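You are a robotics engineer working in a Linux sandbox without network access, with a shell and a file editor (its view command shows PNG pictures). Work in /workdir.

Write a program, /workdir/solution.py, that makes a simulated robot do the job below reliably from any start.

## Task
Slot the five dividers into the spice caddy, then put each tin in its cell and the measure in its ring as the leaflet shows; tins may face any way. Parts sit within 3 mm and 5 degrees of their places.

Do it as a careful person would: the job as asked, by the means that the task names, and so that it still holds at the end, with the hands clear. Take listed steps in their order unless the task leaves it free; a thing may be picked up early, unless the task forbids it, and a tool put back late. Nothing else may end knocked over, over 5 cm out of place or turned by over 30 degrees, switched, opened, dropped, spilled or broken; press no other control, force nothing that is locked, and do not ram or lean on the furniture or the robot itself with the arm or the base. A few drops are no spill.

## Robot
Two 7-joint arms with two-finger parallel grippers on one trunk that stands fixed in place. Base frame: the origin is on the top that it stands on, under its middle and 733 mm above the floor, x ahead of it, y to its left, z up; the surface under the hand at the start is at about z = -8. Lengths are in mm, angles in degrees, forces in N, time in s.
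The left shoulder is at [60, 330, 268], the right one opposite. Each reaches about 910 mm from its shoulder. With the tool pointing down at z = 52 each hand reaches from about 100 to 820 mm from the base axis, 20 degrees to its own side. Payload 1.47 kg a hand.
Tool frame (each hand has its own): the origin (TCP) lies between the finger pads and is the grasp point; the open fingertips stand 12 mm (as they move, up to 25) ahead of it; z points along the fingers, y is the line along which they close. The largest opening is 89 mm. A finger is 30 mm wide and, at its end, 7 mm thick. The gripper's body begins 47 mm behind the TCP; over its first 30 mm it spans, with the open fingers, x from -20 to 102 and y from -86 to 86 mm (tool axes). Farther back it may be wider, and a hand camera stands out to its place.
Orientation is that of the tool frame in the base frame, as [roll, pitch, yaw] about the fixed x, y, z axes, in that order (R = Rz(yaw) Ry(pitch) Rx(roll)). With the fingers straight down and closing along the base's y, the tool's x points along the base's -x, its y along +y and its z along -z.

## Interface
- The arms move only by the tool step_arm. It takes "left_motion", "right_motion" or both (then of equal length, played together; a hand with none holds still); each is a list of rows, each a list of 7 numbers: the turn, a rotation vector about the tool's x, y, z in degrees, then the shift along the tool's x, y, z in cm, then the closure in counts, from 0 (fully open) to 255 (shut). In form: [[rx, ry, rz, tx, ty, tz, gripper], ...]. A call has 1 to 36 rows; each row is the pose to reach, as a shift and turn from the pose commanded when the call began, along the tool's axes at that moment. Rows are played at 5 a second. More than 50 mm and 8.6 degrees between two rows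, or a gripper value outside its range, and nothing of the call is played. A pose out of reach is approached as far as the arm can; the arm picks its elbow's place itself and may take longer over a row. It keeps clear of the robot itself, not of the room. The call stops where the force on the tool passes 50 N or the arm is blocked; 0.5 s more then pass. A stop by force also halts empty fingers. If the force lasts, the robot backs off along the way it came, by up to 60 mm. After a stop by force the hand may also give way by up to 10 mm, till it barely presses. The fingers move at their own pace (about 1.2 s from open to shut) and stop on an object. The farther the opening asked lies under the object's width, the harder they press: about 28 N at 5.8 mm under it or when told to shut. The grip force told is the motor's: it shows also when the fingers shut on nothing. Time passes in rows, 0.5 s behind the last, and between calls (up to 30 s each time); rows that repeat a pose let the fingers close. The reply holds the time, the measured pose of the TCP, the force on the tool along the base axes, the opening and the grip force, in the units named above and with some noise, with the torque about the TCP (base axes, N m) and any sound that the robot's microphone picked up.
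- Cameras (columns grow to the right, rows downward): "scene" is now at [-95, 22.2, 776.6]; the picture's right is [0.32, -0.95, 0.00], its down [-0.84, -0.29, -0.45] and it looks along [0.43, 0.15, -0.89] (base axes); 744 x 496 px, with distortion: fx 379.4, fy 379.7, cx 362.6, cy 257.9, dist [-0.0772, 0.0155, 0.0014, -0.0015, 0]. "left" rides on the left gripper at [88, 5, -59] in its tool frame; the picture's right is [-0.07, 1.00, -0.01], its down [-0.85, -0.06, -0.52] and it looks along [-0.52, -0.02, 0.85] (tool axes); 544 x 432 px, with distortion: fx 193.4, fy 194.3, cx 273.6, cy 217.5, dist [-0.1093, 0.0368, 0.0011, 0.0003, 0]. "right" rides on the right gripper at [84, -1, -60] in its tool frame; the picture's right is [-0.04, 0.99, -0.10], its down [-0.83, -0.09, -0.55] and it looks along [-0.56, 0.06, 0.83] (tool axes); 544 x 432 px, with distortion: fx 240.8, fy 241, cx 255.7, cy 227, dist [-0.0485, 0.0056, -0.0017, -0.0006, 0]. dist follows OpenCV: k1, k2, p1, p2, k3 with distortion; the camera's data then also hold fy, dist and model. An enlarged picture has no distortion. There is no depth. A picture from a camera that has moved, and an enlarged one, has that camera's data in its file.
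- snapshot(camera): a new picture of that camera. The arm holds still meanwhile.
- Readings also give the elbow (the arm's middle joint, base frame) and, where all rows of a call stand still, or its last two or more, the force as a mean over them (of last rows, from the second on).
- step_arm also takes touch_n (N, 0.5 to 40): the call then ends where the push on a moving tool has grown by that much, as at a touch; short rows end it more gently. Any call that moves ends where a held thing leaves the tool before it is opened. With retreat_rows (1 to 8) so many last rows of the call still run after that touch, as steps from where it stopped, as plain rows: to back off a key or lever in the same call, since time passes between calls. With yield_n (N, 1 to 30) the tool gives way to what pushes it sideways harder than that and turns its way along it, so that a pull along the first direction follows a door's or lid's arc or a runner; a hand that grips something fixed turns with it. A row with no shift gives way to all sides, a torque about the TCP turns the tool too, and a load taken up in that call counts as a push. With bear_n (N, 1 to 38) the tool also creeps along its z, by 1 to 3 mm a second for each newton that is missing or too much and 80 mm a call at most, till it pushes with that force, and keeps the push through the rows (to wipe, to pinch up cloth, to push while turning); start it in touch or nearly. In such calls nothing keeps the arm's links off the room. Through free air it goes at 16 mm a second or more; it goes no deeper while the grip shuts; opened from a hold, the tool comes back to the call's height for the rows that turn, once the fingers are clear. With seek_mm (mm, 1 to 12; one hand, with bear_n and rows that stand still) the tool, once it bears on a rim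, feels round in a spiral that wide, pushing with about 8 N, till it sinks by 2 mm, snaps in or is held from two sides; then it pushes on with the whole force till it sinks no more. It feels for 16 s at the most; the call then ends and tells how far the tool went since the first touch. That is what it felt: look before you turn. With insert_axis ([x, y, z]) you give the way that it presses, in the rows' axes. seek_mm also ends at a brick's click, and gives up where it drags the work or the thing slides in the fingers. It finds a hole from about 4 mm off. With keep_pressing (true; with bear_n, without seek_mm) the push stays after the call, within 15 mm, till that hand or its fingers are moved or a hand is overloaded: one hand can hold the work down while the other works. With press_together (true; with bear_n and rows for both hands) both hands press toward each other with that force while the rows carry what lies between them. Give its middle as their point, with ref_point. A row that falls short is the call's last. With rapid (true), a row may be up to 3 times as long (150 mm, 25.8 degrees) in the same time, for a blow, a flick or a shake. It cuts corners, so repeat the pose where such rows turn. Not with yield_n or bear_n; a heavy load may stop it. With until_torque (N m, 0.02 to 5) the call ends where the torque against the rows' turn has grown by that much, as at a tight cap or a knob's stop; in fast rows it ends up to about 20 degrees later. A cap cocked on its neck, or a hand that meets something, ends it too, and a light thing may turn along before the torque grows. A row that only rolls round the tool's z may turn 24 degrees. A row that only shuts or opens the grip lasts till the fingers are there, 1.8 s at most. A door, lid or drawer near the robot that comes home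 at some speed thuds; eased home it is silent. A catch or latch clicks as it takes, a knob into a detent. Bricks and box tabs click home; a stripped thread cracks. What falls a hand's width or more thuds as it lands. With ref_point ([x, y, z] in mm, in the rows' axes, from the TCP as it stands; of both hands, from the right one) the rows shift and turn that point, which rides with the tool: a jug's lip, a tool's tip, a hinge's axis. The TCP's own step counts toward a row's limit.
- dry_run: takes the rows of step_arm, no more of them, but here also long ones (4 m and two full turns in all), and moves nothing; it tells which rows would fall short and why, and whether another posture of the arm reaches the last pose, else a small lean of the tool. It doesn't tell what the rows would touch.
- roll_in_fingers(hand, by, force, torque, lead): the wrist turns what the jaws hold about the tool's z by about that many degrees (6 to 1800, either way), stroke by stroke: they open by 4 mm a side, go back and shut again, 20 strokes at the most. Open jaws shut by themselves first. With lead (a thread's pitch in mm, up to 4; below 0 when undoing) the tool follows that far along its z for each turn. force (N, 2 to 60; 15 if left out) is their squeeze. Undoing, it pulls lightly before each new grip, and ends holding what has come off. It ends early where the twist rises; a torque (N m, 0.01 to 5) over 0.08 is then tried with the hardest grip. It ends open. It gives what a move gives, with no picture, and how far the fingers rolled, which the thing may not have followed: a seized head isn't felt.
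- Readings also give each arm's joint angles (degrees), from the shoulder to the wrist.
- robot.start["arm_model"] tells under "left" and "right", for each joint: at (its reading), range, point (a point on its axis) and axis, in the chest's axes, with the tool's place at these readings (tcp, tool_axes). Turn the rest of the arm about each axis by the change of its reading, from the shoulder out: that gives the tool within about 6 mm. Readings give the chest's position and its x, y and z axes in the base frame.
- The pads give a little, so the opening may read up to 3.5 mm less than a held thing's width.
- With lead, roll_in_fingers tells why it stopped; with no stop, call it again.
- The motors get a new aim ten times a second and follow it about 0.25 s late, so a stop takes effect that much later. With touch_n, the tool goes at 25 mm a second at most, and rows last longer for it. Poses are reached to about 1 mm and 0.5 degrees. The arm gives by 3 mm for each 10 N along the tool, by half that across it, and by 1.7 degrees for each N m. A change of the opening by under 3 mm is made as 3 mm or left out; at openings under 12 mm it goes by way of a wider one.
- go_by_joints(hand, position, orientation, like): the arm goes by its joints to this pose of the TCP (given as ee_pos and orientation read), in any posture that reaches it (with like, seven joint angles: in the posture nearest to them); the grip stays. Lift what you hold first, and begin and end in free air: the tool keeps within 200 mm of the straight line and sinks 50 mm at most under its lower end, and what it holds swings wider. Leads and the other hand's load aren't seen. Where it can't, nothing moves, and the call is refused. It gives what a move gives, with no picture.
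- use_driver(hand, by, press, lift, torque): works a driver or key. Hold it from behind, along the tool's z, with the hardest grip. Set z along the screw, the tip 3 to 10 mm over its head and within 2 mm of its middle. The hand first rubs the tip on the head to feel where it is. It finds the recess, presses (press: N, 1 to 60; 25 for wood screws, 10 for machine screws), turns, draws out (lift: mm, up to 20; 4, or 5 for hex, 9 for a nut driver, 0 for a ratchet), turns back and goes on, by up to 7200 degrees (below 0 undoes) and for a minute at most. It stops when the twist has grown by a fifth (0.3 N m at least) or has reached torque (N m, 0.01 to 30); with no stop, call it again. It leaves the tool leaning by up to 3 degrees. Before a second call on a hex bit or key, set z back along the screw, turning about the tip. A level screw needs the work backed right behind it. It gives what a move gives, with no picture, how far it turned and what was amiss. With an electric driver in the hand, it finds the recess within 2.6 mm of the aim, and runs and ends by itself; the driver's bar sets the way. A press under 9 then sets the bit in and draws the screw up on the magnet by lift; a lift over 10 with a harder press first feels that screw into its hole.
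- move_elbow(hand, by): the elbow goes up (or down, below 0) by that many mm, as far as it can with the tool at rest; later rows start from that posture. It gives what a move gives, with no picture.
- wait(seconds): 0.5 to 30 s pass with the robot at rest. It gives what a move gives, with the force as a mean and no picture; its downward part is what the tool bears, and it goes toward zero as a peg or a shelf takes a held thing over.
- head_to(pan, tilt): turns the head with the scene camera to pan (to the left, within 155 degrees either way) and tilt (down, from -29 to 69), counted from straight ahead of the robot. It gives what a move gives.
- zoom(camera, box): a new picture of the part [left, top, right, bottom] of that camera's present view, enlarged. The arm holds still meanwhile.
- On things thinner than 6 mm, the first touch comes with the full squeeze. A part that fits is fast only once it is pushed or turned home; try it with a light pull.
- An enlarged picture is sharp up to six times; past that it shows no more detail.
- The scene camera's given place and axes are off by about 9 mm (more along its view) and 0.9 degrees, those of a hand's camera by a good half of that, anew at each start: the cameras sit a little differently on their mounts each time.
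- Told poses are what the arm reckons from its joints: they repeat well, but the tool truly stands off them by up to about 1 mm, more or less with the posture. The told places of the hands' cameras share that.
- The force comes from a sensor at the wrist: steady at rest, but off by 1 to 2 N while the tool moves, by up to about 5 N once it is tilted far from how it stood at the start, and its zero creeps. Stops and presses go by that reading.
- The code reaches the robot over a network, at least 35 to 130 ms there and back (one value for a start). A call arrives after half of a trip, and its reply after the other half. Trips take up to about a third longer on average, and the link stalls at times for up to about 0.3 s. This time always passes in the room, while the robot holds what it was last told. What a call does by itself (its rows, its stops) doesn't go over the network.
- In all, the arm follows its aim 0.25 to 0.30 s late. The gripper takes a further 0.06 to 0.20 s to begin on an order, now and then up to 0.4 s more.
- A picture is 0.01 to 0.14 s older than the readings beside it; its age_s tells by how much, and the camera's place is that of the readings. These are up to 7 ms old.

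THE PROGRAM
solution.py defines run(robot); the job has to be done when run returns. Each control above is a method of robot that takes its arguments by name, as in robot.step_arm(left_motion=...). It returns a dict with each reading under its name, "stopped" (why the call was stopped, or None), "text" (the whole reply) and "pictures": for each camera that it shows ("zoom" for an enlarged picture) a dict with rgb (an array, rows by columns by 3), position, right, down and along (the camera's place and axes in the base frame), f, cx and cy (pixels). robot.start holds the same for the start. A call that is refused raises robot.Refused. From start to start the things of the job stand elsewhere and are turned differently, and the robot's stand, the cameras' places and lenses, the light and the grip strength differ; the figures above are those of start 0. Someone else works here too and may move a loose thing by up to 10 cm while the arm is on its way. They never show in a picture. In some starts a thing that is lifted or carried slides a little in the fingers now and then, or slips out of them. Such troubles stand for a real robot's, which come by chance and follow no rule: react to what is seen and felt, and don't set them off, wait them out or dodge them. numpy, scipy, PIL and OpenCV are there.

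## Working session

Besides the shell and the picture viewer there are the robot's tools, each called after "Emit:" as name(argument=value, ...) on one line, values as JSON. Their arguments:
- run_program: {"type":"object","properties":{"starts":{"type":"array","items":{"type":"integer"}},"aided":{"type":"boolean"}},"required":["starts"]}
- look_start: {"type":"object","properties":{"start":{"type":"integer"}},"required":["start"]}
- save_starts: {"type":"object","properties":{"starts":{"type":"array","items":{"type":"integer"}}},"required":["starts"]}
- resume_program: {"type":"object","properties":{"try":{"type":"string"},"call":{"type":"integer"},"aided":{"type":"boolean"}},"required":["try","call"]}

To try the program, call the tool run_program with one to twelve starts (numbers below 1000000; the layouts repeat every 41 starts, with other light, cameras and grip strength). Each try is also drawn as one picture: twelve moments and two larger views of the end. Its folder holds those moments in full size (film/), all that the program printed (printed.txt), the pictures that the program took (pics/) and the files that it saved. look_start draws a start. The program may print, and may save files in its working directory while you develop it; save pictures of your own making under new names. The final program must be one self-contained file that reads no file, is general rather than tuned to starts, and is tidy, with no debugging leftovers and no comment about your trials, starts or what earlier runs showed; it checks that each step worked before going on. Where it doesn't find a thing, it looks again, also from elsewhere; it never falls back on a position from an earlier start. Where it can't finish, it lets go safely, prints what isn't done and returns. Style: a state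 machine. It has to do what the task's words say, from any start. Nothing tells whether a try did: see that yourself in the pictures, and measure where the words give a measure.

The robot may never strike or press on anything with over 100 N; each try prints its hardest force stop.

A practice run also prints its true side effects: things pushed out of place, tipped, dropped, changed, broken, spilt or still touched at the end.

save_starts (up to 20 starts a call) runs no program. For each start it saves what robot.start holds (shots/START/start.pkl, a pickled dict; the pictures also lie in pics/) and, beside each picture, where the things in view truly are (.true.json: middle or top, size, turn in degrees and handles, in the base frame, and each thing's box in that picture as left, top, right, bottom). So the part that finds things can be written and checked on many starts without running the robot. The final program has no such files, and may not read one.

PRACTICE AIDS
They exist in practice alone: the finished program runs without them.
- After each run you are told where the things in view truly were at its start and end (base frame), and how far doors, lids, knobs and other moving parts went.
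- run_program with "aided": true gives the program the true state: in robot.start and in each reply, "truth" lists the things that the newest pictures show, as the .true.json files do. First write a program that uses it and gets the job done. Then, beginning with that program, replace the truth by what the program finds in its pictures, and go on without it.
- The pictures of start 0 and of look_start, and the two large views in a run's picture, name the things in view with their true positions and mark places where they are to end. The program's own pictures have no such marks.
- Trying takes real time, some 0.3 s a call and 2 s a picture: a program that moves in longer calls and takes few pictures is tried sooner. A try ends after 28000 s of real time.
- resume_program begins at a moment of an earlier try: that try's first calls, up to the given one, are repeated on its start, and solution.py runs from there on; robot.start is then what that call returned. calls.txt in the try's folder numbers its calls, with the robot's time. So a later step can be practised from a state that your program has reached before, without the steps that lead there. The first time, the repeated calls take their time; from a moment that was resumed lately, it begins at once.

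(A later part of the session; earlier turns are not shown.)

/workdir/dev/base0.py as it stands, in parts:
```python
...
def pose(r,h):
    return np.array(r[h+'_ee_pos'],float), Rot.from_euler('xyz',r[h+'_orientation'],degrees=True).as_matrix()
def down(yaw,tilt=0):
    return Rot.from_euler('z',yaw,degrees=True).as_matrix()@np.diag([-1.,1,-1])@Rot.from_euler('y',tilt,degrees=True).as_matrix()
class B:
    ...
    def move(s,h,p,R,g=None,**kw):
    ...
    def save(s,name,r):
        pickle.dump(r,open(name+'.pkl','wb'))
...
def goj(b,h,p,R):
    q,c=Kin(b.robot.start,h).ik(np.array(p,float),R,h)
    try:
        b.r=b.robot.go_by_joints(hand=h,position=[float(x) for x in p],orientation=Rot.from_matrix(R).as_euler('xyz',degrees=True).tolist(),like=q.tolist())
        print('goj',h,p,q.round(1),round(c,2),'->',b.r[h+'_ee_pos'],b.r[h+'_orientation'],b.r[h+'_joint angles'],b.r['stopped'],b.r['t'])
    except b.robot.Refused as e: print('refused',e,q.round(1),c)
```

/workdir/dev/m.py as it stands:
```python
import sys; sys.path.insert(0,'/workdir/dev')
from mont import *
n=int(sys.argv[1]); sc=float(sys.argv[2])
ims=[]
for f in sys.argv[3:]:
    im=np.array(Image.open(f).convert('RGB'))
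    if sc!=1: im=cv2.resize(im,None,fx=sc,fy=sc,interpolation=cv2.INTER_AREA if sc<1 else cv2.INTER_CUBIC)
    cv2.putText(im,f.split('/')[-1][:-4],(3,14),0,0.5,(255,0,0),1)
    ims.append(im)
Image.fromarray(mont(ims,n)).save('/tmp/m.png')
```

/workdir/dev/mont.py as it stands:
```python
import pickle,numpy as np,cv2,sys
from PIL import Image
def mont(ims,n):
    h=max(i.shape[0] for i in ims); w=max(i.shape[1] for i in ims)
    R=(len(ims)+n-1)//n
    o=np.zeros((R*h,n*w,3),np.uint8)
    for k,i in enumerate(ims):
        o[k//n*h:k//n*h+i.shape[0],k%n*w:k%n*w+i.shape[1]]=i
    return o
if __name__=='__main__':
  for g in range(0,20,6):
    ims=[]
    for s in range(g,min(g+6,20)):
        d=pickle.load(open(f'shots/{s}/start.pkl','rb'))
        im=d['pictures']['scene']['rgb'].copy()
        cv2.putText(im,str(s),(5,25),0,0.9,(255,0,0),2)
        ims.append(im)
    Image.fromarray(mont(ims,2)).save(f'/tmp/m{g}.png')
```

```bash
cd /workdir; ls runs; cat runs/*_start2/printed.txt | cut -c1-250; grep -E "^(left|right|goj|ref)" $(ls -d runs/*_start0|tail -1)/printed.txt
```

```text
004_start0
005_start0
005_start2
left [585.6 299.  300. ] -> [585.1, 299.0, 299.8] [180.0, 0.2, 180.0] [-54.4, 20.2, 68.9, 93.5, -19.2, 79.3, -163.1] None []
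right [ 636.8 -176.8  300. ] -> [636.5, -176.8, 298.9] [180.0, 0.0, -179.9] [-17.6, 32.3, 49.0, 71.5, -23.8, 86.3, -151.9] None []
goj left [400, 450, 300] [-19.4 -23.   -0.  127.6   0.   75.4 -19.4] 0.0 -> [399.9, 449.8, 300.1] [-179.9, 0.2, 0.1] [-19.9, -23.0, 0.5, 127.6, 0.0, 75.5, -19.3] None 7.0
goj right [np.float64(534.0), np.float64(-50.0), 300] [30.6 14.4 -0.  87.1  0.  78.5 30.6] 0.0 -> [533.8, -50.4, 300.4] [-179.8, 0.1, 0.1] [29.4, 14.3, 1.2, 87.2, 0.0, 78.6, 30.5] None 11.4
right [534. -50.  19.] -> [534.7, -50.9, 19.0] [179.6, 0.1, 30.4] [26.1, 32.6, 4.8, 109.2, -4.8, 38.4, 3.4] None []
cal0_0 None taken (432, 544, 3) 190.0 274.8 218.7
calz0_0 [122, 40, 422, 280] 1.69 times; it has an f, cx and cy of its own (435, 544, 3) 320.4 277.3 326.0
right [534. -50. -31.] -> [534.1, -49.6, -31.5] [-179.6, -14.8, -29.8] [53.3, 39.3, -20.0, 115.4, -3.0, 21.1, 70.8] None []
cal-60_15 None taken (432, 544, 3) 190.0 274.8 218.7
calz-60_15 [122, 40, 422, 280] 1.69 times; it has an f, cx and cy of its own (435, 544, 3) 320.4 277.3 326.0
right [534. -50. -61.] -> [533.8, -49.9, -60.6] [-179.8, -0.2, -99.1] [49.9, 45.6, -19.6, 106.4, 26.1, 32.4, 112.5] None []
cal-130_0 None taken (432, 544, 3) 190.0 274.8 218.7
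calz-130_0 [122, 40, 422, 280] 1.69 times; it has an f, cx and cy of its own (435, 544, 3) 320.4 277.3 326.0
right [534. -50. -61.] -> [533.8, -49.7, -61.3] [-179.7, -24.9, 30.6] [33.2, 42.4, -8.2, 125.1, -29.2, -13.9, 27.6] None []
cal0_25 None taken (432, 544, 3) 190.0 274.8 218.7
calz0_25 [122, 40, 422, 280] 1.69 times; it has an f, cx and cy of its own (435, 544, 3) 320.4 277.3 326.0
right [534. -50. -31.] -> [534.0, -50.4, -30.9] [-179.9, -14.8, 90.5] [-18.1, 51.8, 45.3, 112.4, -43.0, 29.3, -39.0] None []
cal60_15 None taken (432, 544, 3) 190.0 274.8 218.7
calz60_15 [122, 40, 422, 280] 1.69 times; it has an f, cx and cy of its own (435, 544, 3) 320.4 277.3 326.0
right [534. -50. -61.] -> [534.1, -50.0, -61.4] [179.9, 0.3, 160.4] [-12.1, 58.8, 47.6, 103.2, -59.9, 47.0, -93.5] None []
cal130_0 None taken (432, 544, 3) 190.0 274.8 218.7
calz130_0 [122, 40, 422, 280] 1.69 times; it has an f, cx and cy of its own (435, 544, 3) 320.4 277.3 326.0
right [ 643.5 -146.1  -61.1] -> [643.4, -145.7, -60.6] [-179.9, -30.2, 120.7] [-24.5, 77.6, 53.1, 72.6, -29.5, 61.7, -100.9] None []
right [ 643.5 -146.1  -91.1] -> [644.3, -146.5, -90.6] [-179.8, -30.1, 120.6] [-22.9, 80.9, 51.5, 69.8, -29.9, 60.4, -102.3] None []
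slotL0 None taken (432, 544, 3) 190.0 274.8 218.7
slotLz0 [np.float64(219.31068505381927), np.float64(199.33952141141793), np.float64(309.31068505381927), np.float64(271.33952141141793)] 5.97 times; it has an f, cx and cy of its own (435, 544, 3) 1134.6 335.9 117.0
right [596.5 -66.5 -61.1] -> [630.9, -128.5, -85.4] [-179.6, -29.8, 162.0] [4.2, 92.3, 47.1, 24.4, -31.8, 95.0, -141.6] None []
right [596.5 -66.5 -91.1] -> [629.1, -127.8, -84.8] [-179.7, -29.5, 165.5] [5.6, 92.1, 44.5, 23.4, -30.4, 95.7, -144.8] None []
slotL1 None taken (432, 544, 3) 190.0 274.8 218.7
slotLz1 [np.float64(239.06916382646028), np.float64(237.92220732176304), np.float64(329.0691638264603), np.float64(309.92220732176304)] 5.88 times; it has an f, cx and cy of its own (435, 544, 3) 1117.4 215.7 -113.4
right [ 656.6 -180.1  -61.1] -> [655.7, -180.0, -61.6] [-179.9, -30.3, 120.6] [-20.9, 73.1, 42.6, 69.5, -16.6, 62.1, -110.1] None []
right [ 656.6 -180.1  -91.1] -> [656.8, -180.6, -91.4] [179.6, -30.1, 120.5] [-20.0, 76.5, 41.4, 67.8, -17.1, 59.8, -111.1] None []
ring0 None taken (432, 544, 3) 190.0 274.8 218.7
ringz0 [np.float64(218.3648338385076), np.float64(198.44854460626286), np.float64(308.3648338385076), np.float64(270.4485446062629)] 5.96 times; it has an f, cx and cy of its own (435, 544, 3) 1133.3 341.3 122.5
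right [ 609.6 -100.6  -61.1] -> [609.1, -101.4, -60.2] [179.6, -30.4, -59.1] [79.9, 81.3, -62.4, 91.4, 48.2, 48.0, 71.2] None []
right [ 609.6 -100.6  -91.1] -> [610.4, -99.0, -91.8] [179.9, -29.7, -59.4] [77.8, 83.9, -59.8, 88.8, 49.1, 45.9, 72.6] None []
ring1 None taken (432, 544, 3) 190.0 274.8 218.7
ringz1 [np.float64(218.96395119722388), np.float64(199.85902030712057), np.float64(308.9639511972239), np.float64(271.85902030712055)] 5.97 times; it has an f, cx and cy of its own (435, 544, 3) 1134.6 337.7 113.3
right [ 5.661e+02 -4.000e-01 -6.110e+01] -> [590.8, -63.1, -78.6] [179.8, -29.5, -129.9] [39.6, 94.1, -58.4, 20.8, 47.6, 101.6, 151.7] None []
right [ 5.661e+02 -4.000e-01 -9.110e+01] -> [587.8, -61.6, -78.5] [179.7, -29.5, -133.4] [39.5, 93.5, -56.7, 21.7, 47.3, 101.8, 154.6] None []
slotS0 None taken (432, 544, 3) 190.0 274.8 218.7
slotSz0 [np.float64(325.43551209559007), np.float64(301.4070295288781), np.float64(415.43551209559007), np.float64(373.4070295288781)] 5.41 times; it has an f, cx and cy of its own (435, 544, 3) 1028.2 -272.9 -456.4
right [519.   79.1 -61.1] -> [517.4, 78.6, -60.8] [-179.9, -30.0, -59.2] [86.8, 80.6, -58.1, 73.8, 36.2, 61.7, 95.8] None []
right [519.   79.1 -91.1] -> [519.1, 79.2, -91.3] [-179.9, -30.0, -59.4] [84.8, 83.7, -56.4, 70.7, 36.5, 60.3, 97.5] None []
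slotS1 None taken (432, 544, 3) 190.0 274.8 218.7
slotSz1 [np.float64(219.83056350111923), np.float64(199.3070709275557), np.float64(309.83056350111923), np.float64(271.30707092755574)] 5.97 times; it has an f, cx and cy of its own (435, 544, 3) 1134.6 332.8 117.0
right [534. -50.  19.] -> [534.4, -50.2, 19.4] [179.8, 0.1, 30.8] [63.4, 39.3, -36.1, 107.5, 32.2, 43.9, -21.3] None []
right [ 534. -350.   19.] -> [532.7, -348.9, 18.1] [-179.9, -0.2, 30.5] [40.1, 29.3, -41.7, 126.2, 34.1, 35.9, -57.1] None []
m0_300 None taken (432, 544, 3) 190.0 274.8 218.7
right [ 634. -450.   19.] -> [633.9, -450.4, 18.5] [-179.8, 0.2, 30.5] [20.0, 46.1, -38.2, 97.4, 35.9, 49.6, -64.3] None []
m100_400 None taken (432, 544, 3) 190.0 274.8 218.7
right [ 434. -350.   19.] -> [432.8, -349.8, 18.0] [179.8, -0.2, 30.4] [53.4, 14.2, -52.3, 148.2, 27.1, 25.2, -53.3] None []
m-100_300 None taken (432, 544, 3) 190.0 274.8 218.7
right [534. -50.  19.] -> [534.6, -50.3, 18.1] [179.8, 0.2, 30.5] [63.5, 39.6, -36.2, 107.4, 32.5, 44.1, -21.1] None []
m0_0 None taken (432, 544, 3) 190.0 274.8 218.7
right [534. 100.  19.] -> [534.4, 99.5, 20.5] [-179.7, 0.0, 30.6] [65.8, 53.2, -33.2, 81.1, 32.6, 55.3, -6.1] None []
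m0_-150 None taken (432, 544, 3) 190.0 274.8 218.7
right [534. -50.  19.] -> [532.6, -48.9, 19.0] [-179.9, 0.0, 30.8] [63.9, 39.3, -36.5, 107.8, 33.1, 43.9, -21.8] None []
m0_0 None taken (432, 544, 3) 190.0 274.8 218.7
Traceback (most recent call last):
  File "solution.py", line 91, in run
    pic('out',[-50,-40,200,160]); pic('thin',[200,50,260,400]); pic('full',[0,0,544,432]);pic('tiny',[200,200,220,216])
    ~~~^^^^^^^^^^^^^^^^^^^^^^^^^
  File "solution.py", line 64, in pic
    r=robot.snapshot(camera=hh) if box is None else robot.zoom(camera=hh,box=[float(x) for x in box])
                                                    ~~~~~~~~~~^^^^^^^^^^^^^^^^^^^^^^^^^^^^^^^^^^^^^^^
Refused: -50.0 is not a number from 0 to 544
right [ 370.3 -128.5  316.2] -> [370.2, -128.6, 316.2] [-180.0, 0.0, 180.0] [55.4, -22.6, -18.4, 123.4, -7.1, 78.2, -140.2] None []
left [413.3 208.  300. ] -> [412.9, 207.9, 300.2] [-179.8, 0.1, -180.0] [71.9, -29.9, -42.3, 124.8, -19.9, 78.7, -142.4] None []
goj right [400, -450, 300] [-19.4 -23.    0.  127.7  -0.   75.4 -19.4] 0.0 -> [400.0, -449.9, 299.5] [-179.9, 0.2, -0.3] [-18.7, -22.9, -0.6, 127.6, -0.2, 75.6, -19.0] None 5.2
goj left [np.float64(326.0), np.float64(167.0), 300] [ 31.5 -32.9  -0.  135.    0.   77.9  31.5] 0.0 -> [325.8, 166.5, 300.0] [180.0, 0.0, 0.2] [30.2, -32.9, 1.1, 134.9, 0.6, 78.0, 31.1] None 9.5
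left [326. 167. 192.] -> [326.1, 166.9, 191.4] [-179.7, 0.1, -31.8] [37.7, -29.2, -5.7, 150.3, -3.5, 59.0, 2.8] None []
left [326. 167. 142.] -> [325.4, 167.8, 142.3] [-180.0, -15.4, -91.4] [51.8, -33.2, -30.2, 161.7, -2.9, 41.5, -64.4] None []
left [326. 167. 112.] -> [326.4, 166.6, 112.2] [179.6, 0.1, -161.5] [66.2, -23.9, -36.4, 157.0, -20.4, 44.7, -114.4] None []
left [326. 167. 112.] -> [326.4, 166.9, 111.4] [179.7, -25.0, -31.2] [31.4, -33.8, 0.5, 179.1, 1.7, 9.7, -1.0] None []
left [326. 167. 142.] -> [325.5, 167.1, 141.8] [-179.9, -14.9, 28.5] [7.6, -33.9, 33.9, 161.4, 6.7, 41.8, 61.4] None []
left [326. 167. 112.] -> [326.2, 167.0, 112.5] [179.9, 0.3, 98.2] [-7.0, -25.7, 40.5, 157.2, 23.6, 45.2, 111.6] None []
left [398.8  66.5 116. ] -> [399.8, 66.1, 116.7] [179.9, -30.0, 58.7] [-8.5, 19.6, 63.0, 125.3, -48.6, 69.6, 141.4] None []
left [398.8  66.5  86. ] -> [398.0, 67.4, 85.8] [179.9, -30.1, 58.7] [-4.9, 23.7, 59.0, 126.2, -53.0, 67.9, 145.6] None []
left [447.1 145.3 116. ] -> [438.6, 131.6, 111.3] [-179.9, -30.1, -152.7] [76.3, 98.3, -109.4, 108.6, 89.6, 141.0, 175.4] None []
left [447.1 145.3  86. ] -> [438.7, 132.0, 111.2] [180.0, -30.2, -152.6] [76.3, 98.3, -109.3, 108.6, 89.5, 141.0, 175.4] None []
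left [414.   28.9 116. ] -> [419.9, 55.0, 113.8] [-179.9, -30.5, 95.1] [104.7, 98.8, -105.4, 100.9, 64.1, 109.9, 90.8] None []
left [414.   28.9  86. ] -> [420.0, 55.2, 113.9] [-179.9, -30.5, 95.2] [104.7, 98.8, -105.4, 100.9, 64.1, 109.9, 90.8] None []
left [462.3 107.7 116. ] -> [450.0, 93.2, 115.6] [-179.9, -30.0, -161.2] [77.7, 91.6, -105.5, 99.9, 86.6, 135.5, 175.5] None []
left [462.3 107.7  86. ] -> [450.0, 92.9, 115.6] [-179.8, -30.0, -161.4] [77.7, 91.5, -105.5, 99.8, 86.6, 135.4, 175.4] None []
left [309.6 227.3 116. ] -> [374.1, 166.7, 116.1] [-179.7, -29.9, 122.2] [104.7, 98.7, -104.7, 118.5, 59.8, 114.7, 98.3] None []
left [309.6 227.3  86. ] -> [374.3, 166.6, 116.1] [-179.7, -29.9, 122.3] [104.6, 98.7, -104.7, 118.5, 59.8, 114.7, 98.4] None []
left [357.9 306.1 116. ] -> [357.8, 305.9, 116.1] [179.7, -29.9, -121.6] [69.4, 94.1, -108.0, 136.4, 72.7, 134.6, 167.0] None []
left [357.9 306.1  86. ] -> [357.9, 306.1, 86.3] [-179.9, -30.0, -121.6] [70.4, 96.5, -103.6, 138.2, 77.9, 133.5, 167.5] None []
left [326. 167. 192.] -> [355.1, 292.5, 96.5] [177.8, -27.4, -112.3] [66.8, 117.8, -113.8, 141.0, 86.2, 153.3, 175.5] None []
left [326. 467. 192.] -> [354.0, 296.3, 98.1] [177.8, -27.6, -111.5] [66.1, 117.4, -114.0, 141.1, 85.4, 153.3, 175.0] None []
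left [426. 567. 192.] -> [355.2, 305.5, 101.8] [177.1, -26.9, -109.2] [64.1, 117.6, -115.0, 140.6, 84.5, 153.4, 175.3] None []
left [226. 467. 192.] -> [351.3, 310.0, 104.6] [176.8, -26.4, -107.5] [63.6, 117.4, -115.5, 141.2, 83.1, 153.1, 175.3] None []
left [326. 167. 192.] -> [350.8, 311.2, 105.9] [176.8, -26.4, -107.1] [63.4, 117.3, -115.6, 141.3, 82.9, 153.1, 175.4] None []
left [326.  17. 192.] -> [350.1, 310.6, 106.9] [176.8, -26.4, -107.1] [63.4, 117.2, -115.8, 141.4, 82.5, 153.1, 175.2] None []
left [326. 167. 192.] -> [349.0, 310.5, 107.6] [176.8, -26.4, -106.6] [63.5, 117.2, -116.0, 141.7, 82.3, 153.2, 175.5] None []
```

```bash
cd /workdir && ls runs/005_start2/pics/*.png | tr '\n' ' '; python3 dev/m.py 3 1 runs/005_start2/pics/0{25,26,34,38,46,13}_*.png runs/005_start0/pics/0{26,46,16}_*.png
```

```text
runs/005_start2/pics/000_left.png runs/005_start2/pics/000_right.png runs/005_start2/pics/000_scene.png runs/005_start2/pics/008_right.png runs/005_start2/pics/009_zoom.png runs/005_start2/pics/011_right.png runs/005_start2/pics/012_zoom.png runs/005_start2/pics/015_right.png runs/005_start2/pics/016_zoom.png runs/005_start2/pics/018_right.png runs/005_start2/pics/019_zoom.png runs/005_start2/pics/022_right.png runs/005_start2/pics/023_zoom.png runs/005_start2/pics/025_right.png runs/005_start2/pics/026_zoom.png runs/005_start2/pics/030_right.png runs/005_start2/pics/031_zoom.png runs/005_start2/pics/034_right.png runs/005_start2/pics/035_zoom.png runs/005_start2/pics/039_right.png runs/005_start2/pics/040_zoom.png runs/005_start2/pics/044_right.png runs/005_start2/pics/045_zoom.png runs/005_start2/pics/048_right.png runs/005_start2/pics/049_zoom.png runs/005_start2/pics/053_right.png runs/005_start2/pics/054_zoom.png runs/005_start2/pics/058_right.png runs/005_start2/pics/060_right.png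 runs/005_start2/pics/063_right.png runs/005_start2/pics/065_right.png runs/005_start2/pics/067_right.png runs/005_start2/pics/070_right.png Traceback (most recent call last):
  File "/workdir/dev/m.py", line 6, in <module>
    im=np.array(Image.open(f).convert('RGB'))
                ~~~~~~~~~~^^^
    fp = builtins.open(filename, "rb")
FileNotFoundError: [Errno 2] No such file or directory: 'runs/005_start2/pics/038_*.png'
```

View /tmp/m.png

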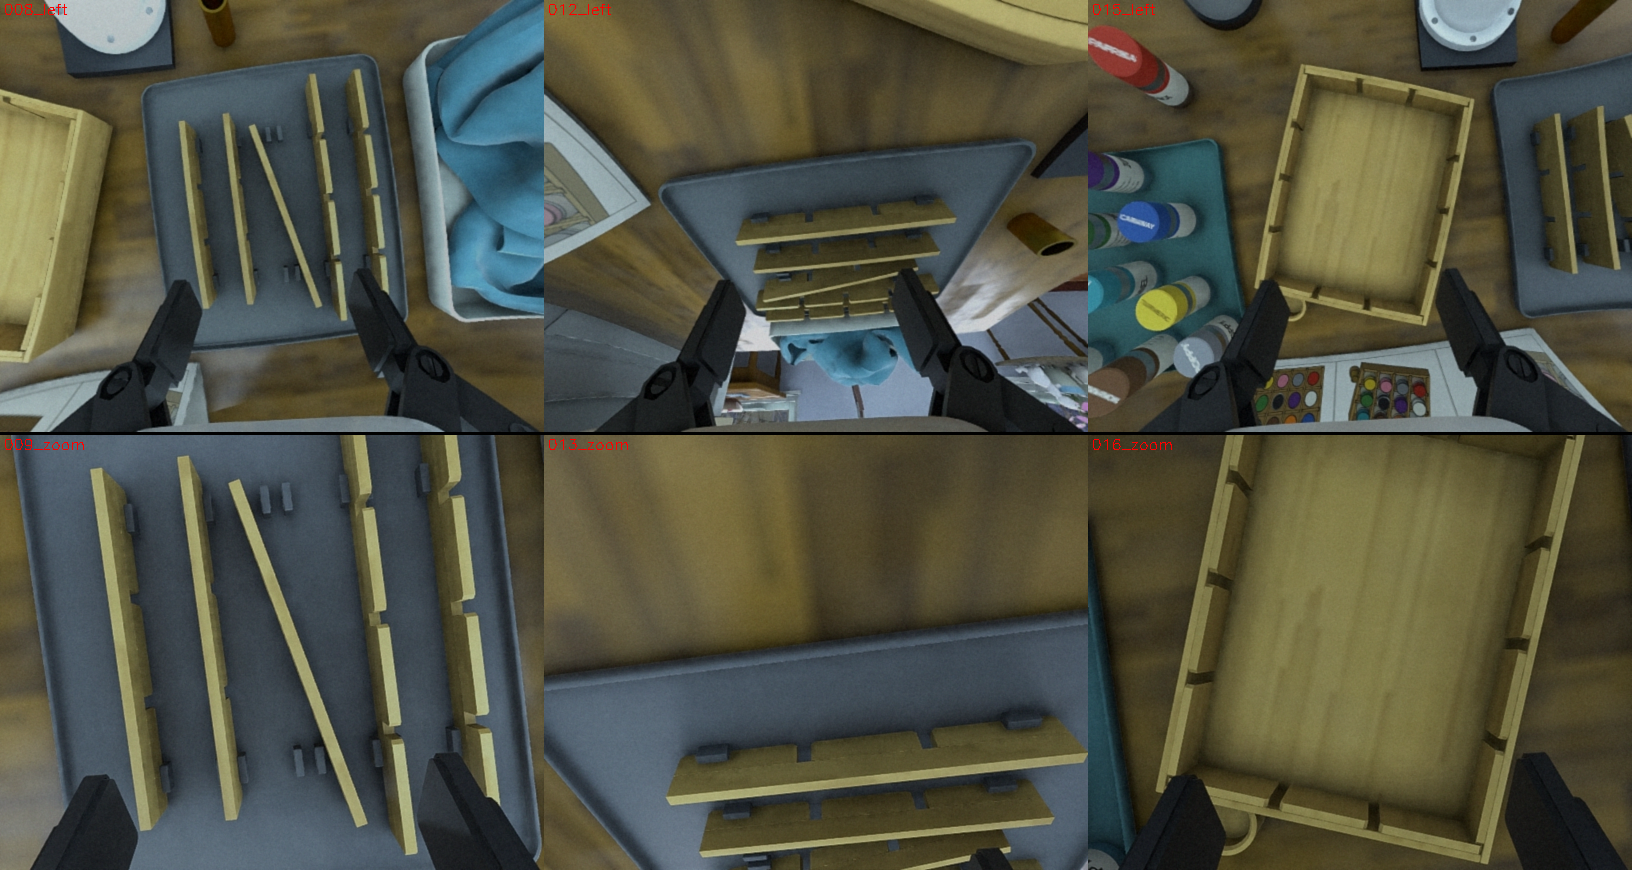

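```bash
cd /workdir && python3 dev/m.py 3 1 runs/005_start2/pics/0{08,09,19,31,40,45,54,58,67}_*.png
```

```text
(no output)
```

View /tmp/m.png

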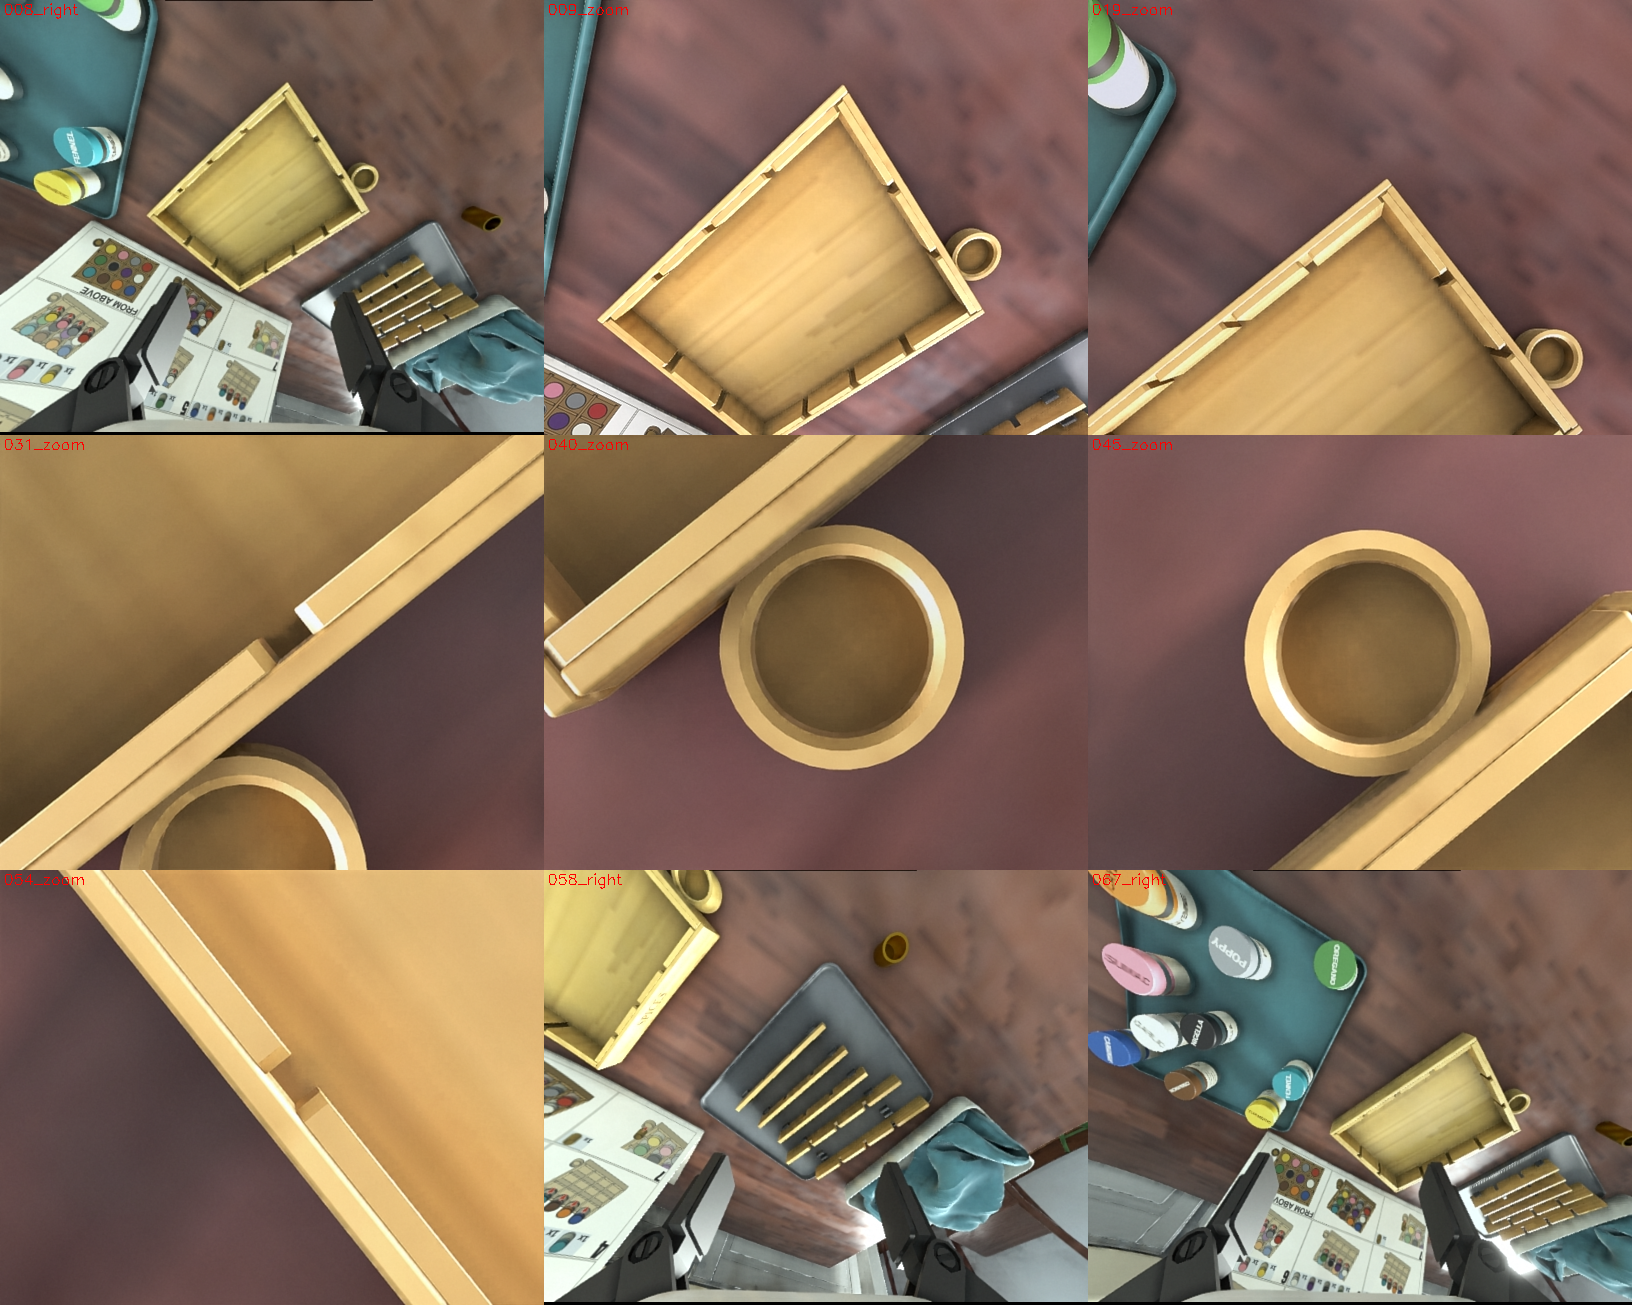

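```bash
cd /workdir && cat > /tmp/d.py <<'E'
import sys; sys.path.insert(0,'dev')
from mont import *
c={0:(433,168),3:(390,150),5:(458,200),6:(452,175),11:(456,160),13:(394,148),16:(428,138),22:(420,152),26:(425,148),32:(462,180),36:(432,192),41:(432,168),9:(312,235),12:(350,203),28:(304,222)}
ims=[]
for s,(u,v) in c.items():
    d=pickle.load(open(f'shots/{s}/start.pkl','rb'))
    im=cv2.resize(d['pictures']['scene']['rgb'][v-35:v+35,u-45:u+45],None,fx=4,fy=4,interpolation=cv2.INTER_CUBIC)
    cv2.putText(im,str(s),(5,25),0,0.9,(255,0,0),2)
    ims.append(im)
Image.fromarray(mont(ims,5)).save('/tmp/m.png')
E
python3 /tmp/d.py
```

```text
(no output)
```

View /tmp/m.png

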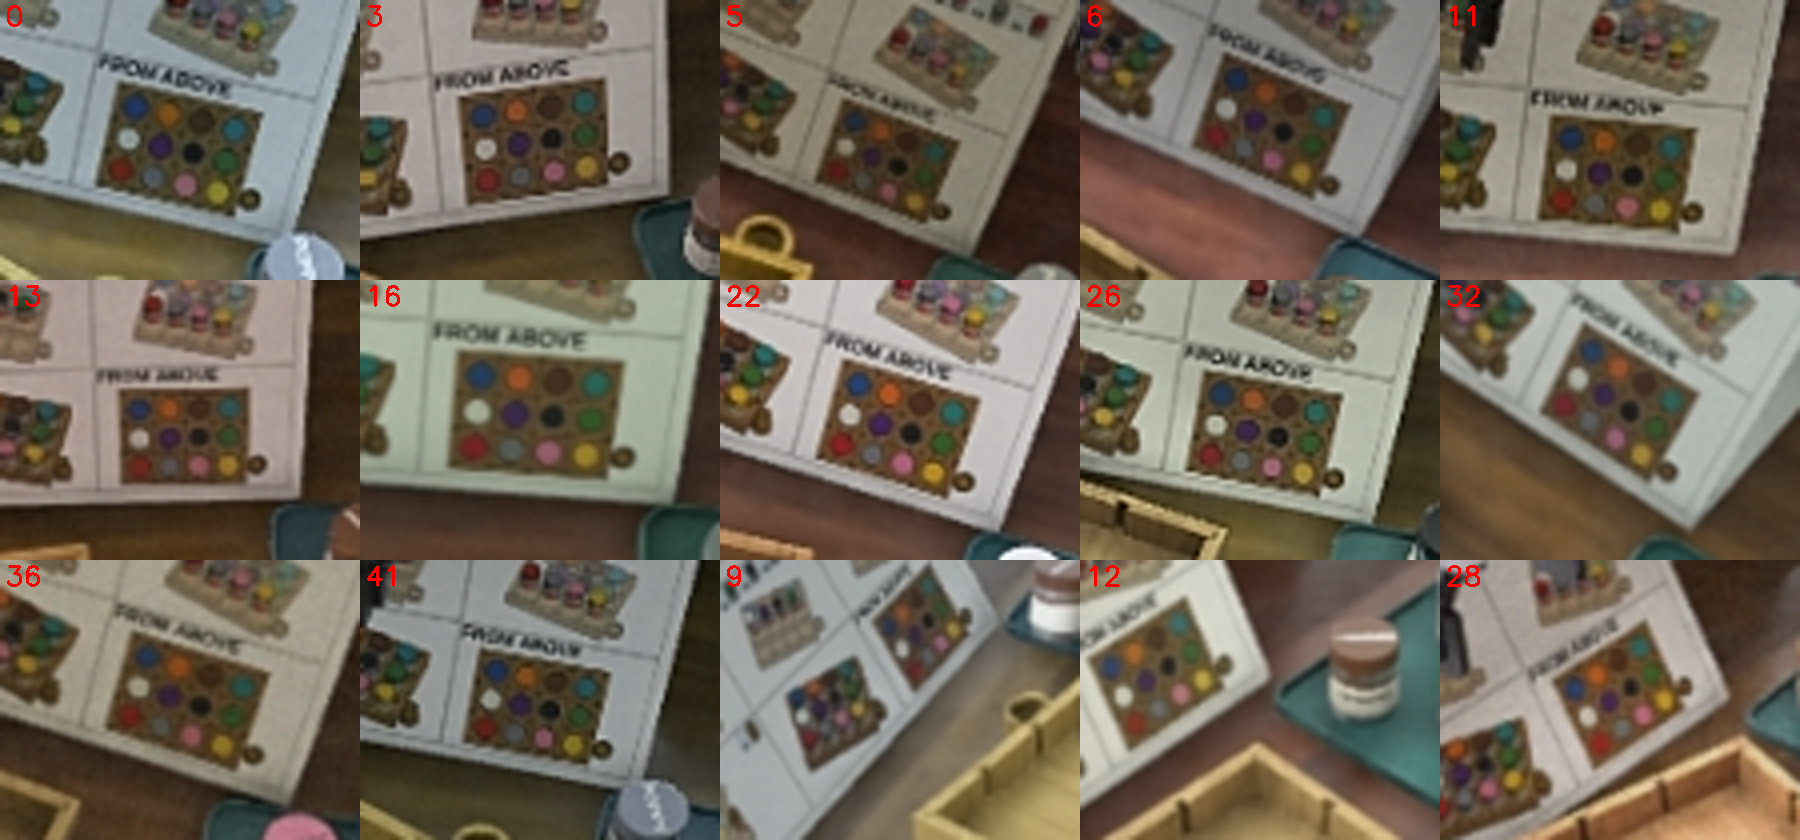

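```bash
cd /workdir && cat dev/base0.py > solution.py; cat >> solution.py <<'E'
def run(robot):
    b=B(robot); log=[]
    import os
    def rt(): return os.times().elapsed
    t0=rt()
    def pic(name,hh,box=None):
        t=rt()
        r=robot.snapshot(camera=hh) if box is None else robot.zoom(camera=hh,box=[float(x) for x in box])
        p=dict(list(r['pictures'].values())[0]); p['name']=name; p['hand']=hh; p['left']=pose(b.r,'left'); p['rightp']=pose(b.r,'right'); p['w']=b.r['left_grip_width']
        print(name,box,r['text'],p['rgb'].shape,p['f'],p['cx'],p['cy'],round(rt()-t,2))
        log.append(p); return p
    def rel(rows,**kw):
        t=rt()
        b.r=robot.step_arm(left_motion=rows,**kw); r=b.r
        print(rows[-1],len(rows),kw,r['left_ee_pos'],r['left_orientation'],r['left_wrist_force'],r['left_moment'],r['left_grip_width'],r['left_finger_force'],r['stopped'],r['t'],round(rt()-t,2))
    for h in('left','right'):
        p,R=pose(b.r,h); b.move(h,[p[0],p[1],max(p[2],300)],R)
    goj(b,'right',[400,-330,300],down(180))
    goj(b,'left',[400,200,300],down(180))
    Z=[0]*7
    rel([Z]); rel([Z]*5)
    for d in(4,4,-4,-4,.05,.05,.05,-.05,-.05,-.05): rel([[0,0,0,0,0,d,0]])
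    for d in(.05,.05,.05,-.05,-.05,-.05,4,-4): rel([[0,0,0,d,0,0,0]])
    for d in(.05,.05,.05,-.05,-.05,-.05,4,-4): rel([[0,0,0,0,d,0,0]])
    for d in(.2,.2,.2,-.2,-.2,-.2,5,-5): rel([[0,0,d,0,0,0,0]])
    for d in(.2,.2,.2,-.2,-.2,-.2,5,-5): rel([[0,d,0,0,0,0,0]])
    rel([[0,0,0,0,0,4,0]],touch_n=1.5); rel([[0,0,0,0,0,-4,0]],touch_n=1.0)
    rel([[0,0,0,0,0,.1*k,0] for k in range(1,20)],touch_n=0.7)
    goj(b,'left',[400,100,300],down(90))
    R=np.array([[0,0,1],[1,0,0],[0,1,0.]]).T
    goj(b,'right',[400,-30,250],down(270,90))
    b.move('right',[400,-30,250],down(270,110))
    for g in(0,60,120,180,210,255):
        rel([[0]*6+[g]]); pic(f'g{g}','right',[140,70,410,290])
    pic('gfull','right')
    pic('sc','scene')
    b.g['left']=120
    b.move('left',[400,100,300],down(180)); pic('side','right',[140,70,410,290]); pic('sidefull','right')
    pic('thin','right',[200,50,260,400]); pic('full','right',[0,0,544,432]);pic('tiny','right',[200,200,220,216]);pic('wide','right',[100,200,400,260])
    print(rt()-t0)
    pickle.dump(log,open('log.pkl','wb'))
E
```

```text
(no output)
```

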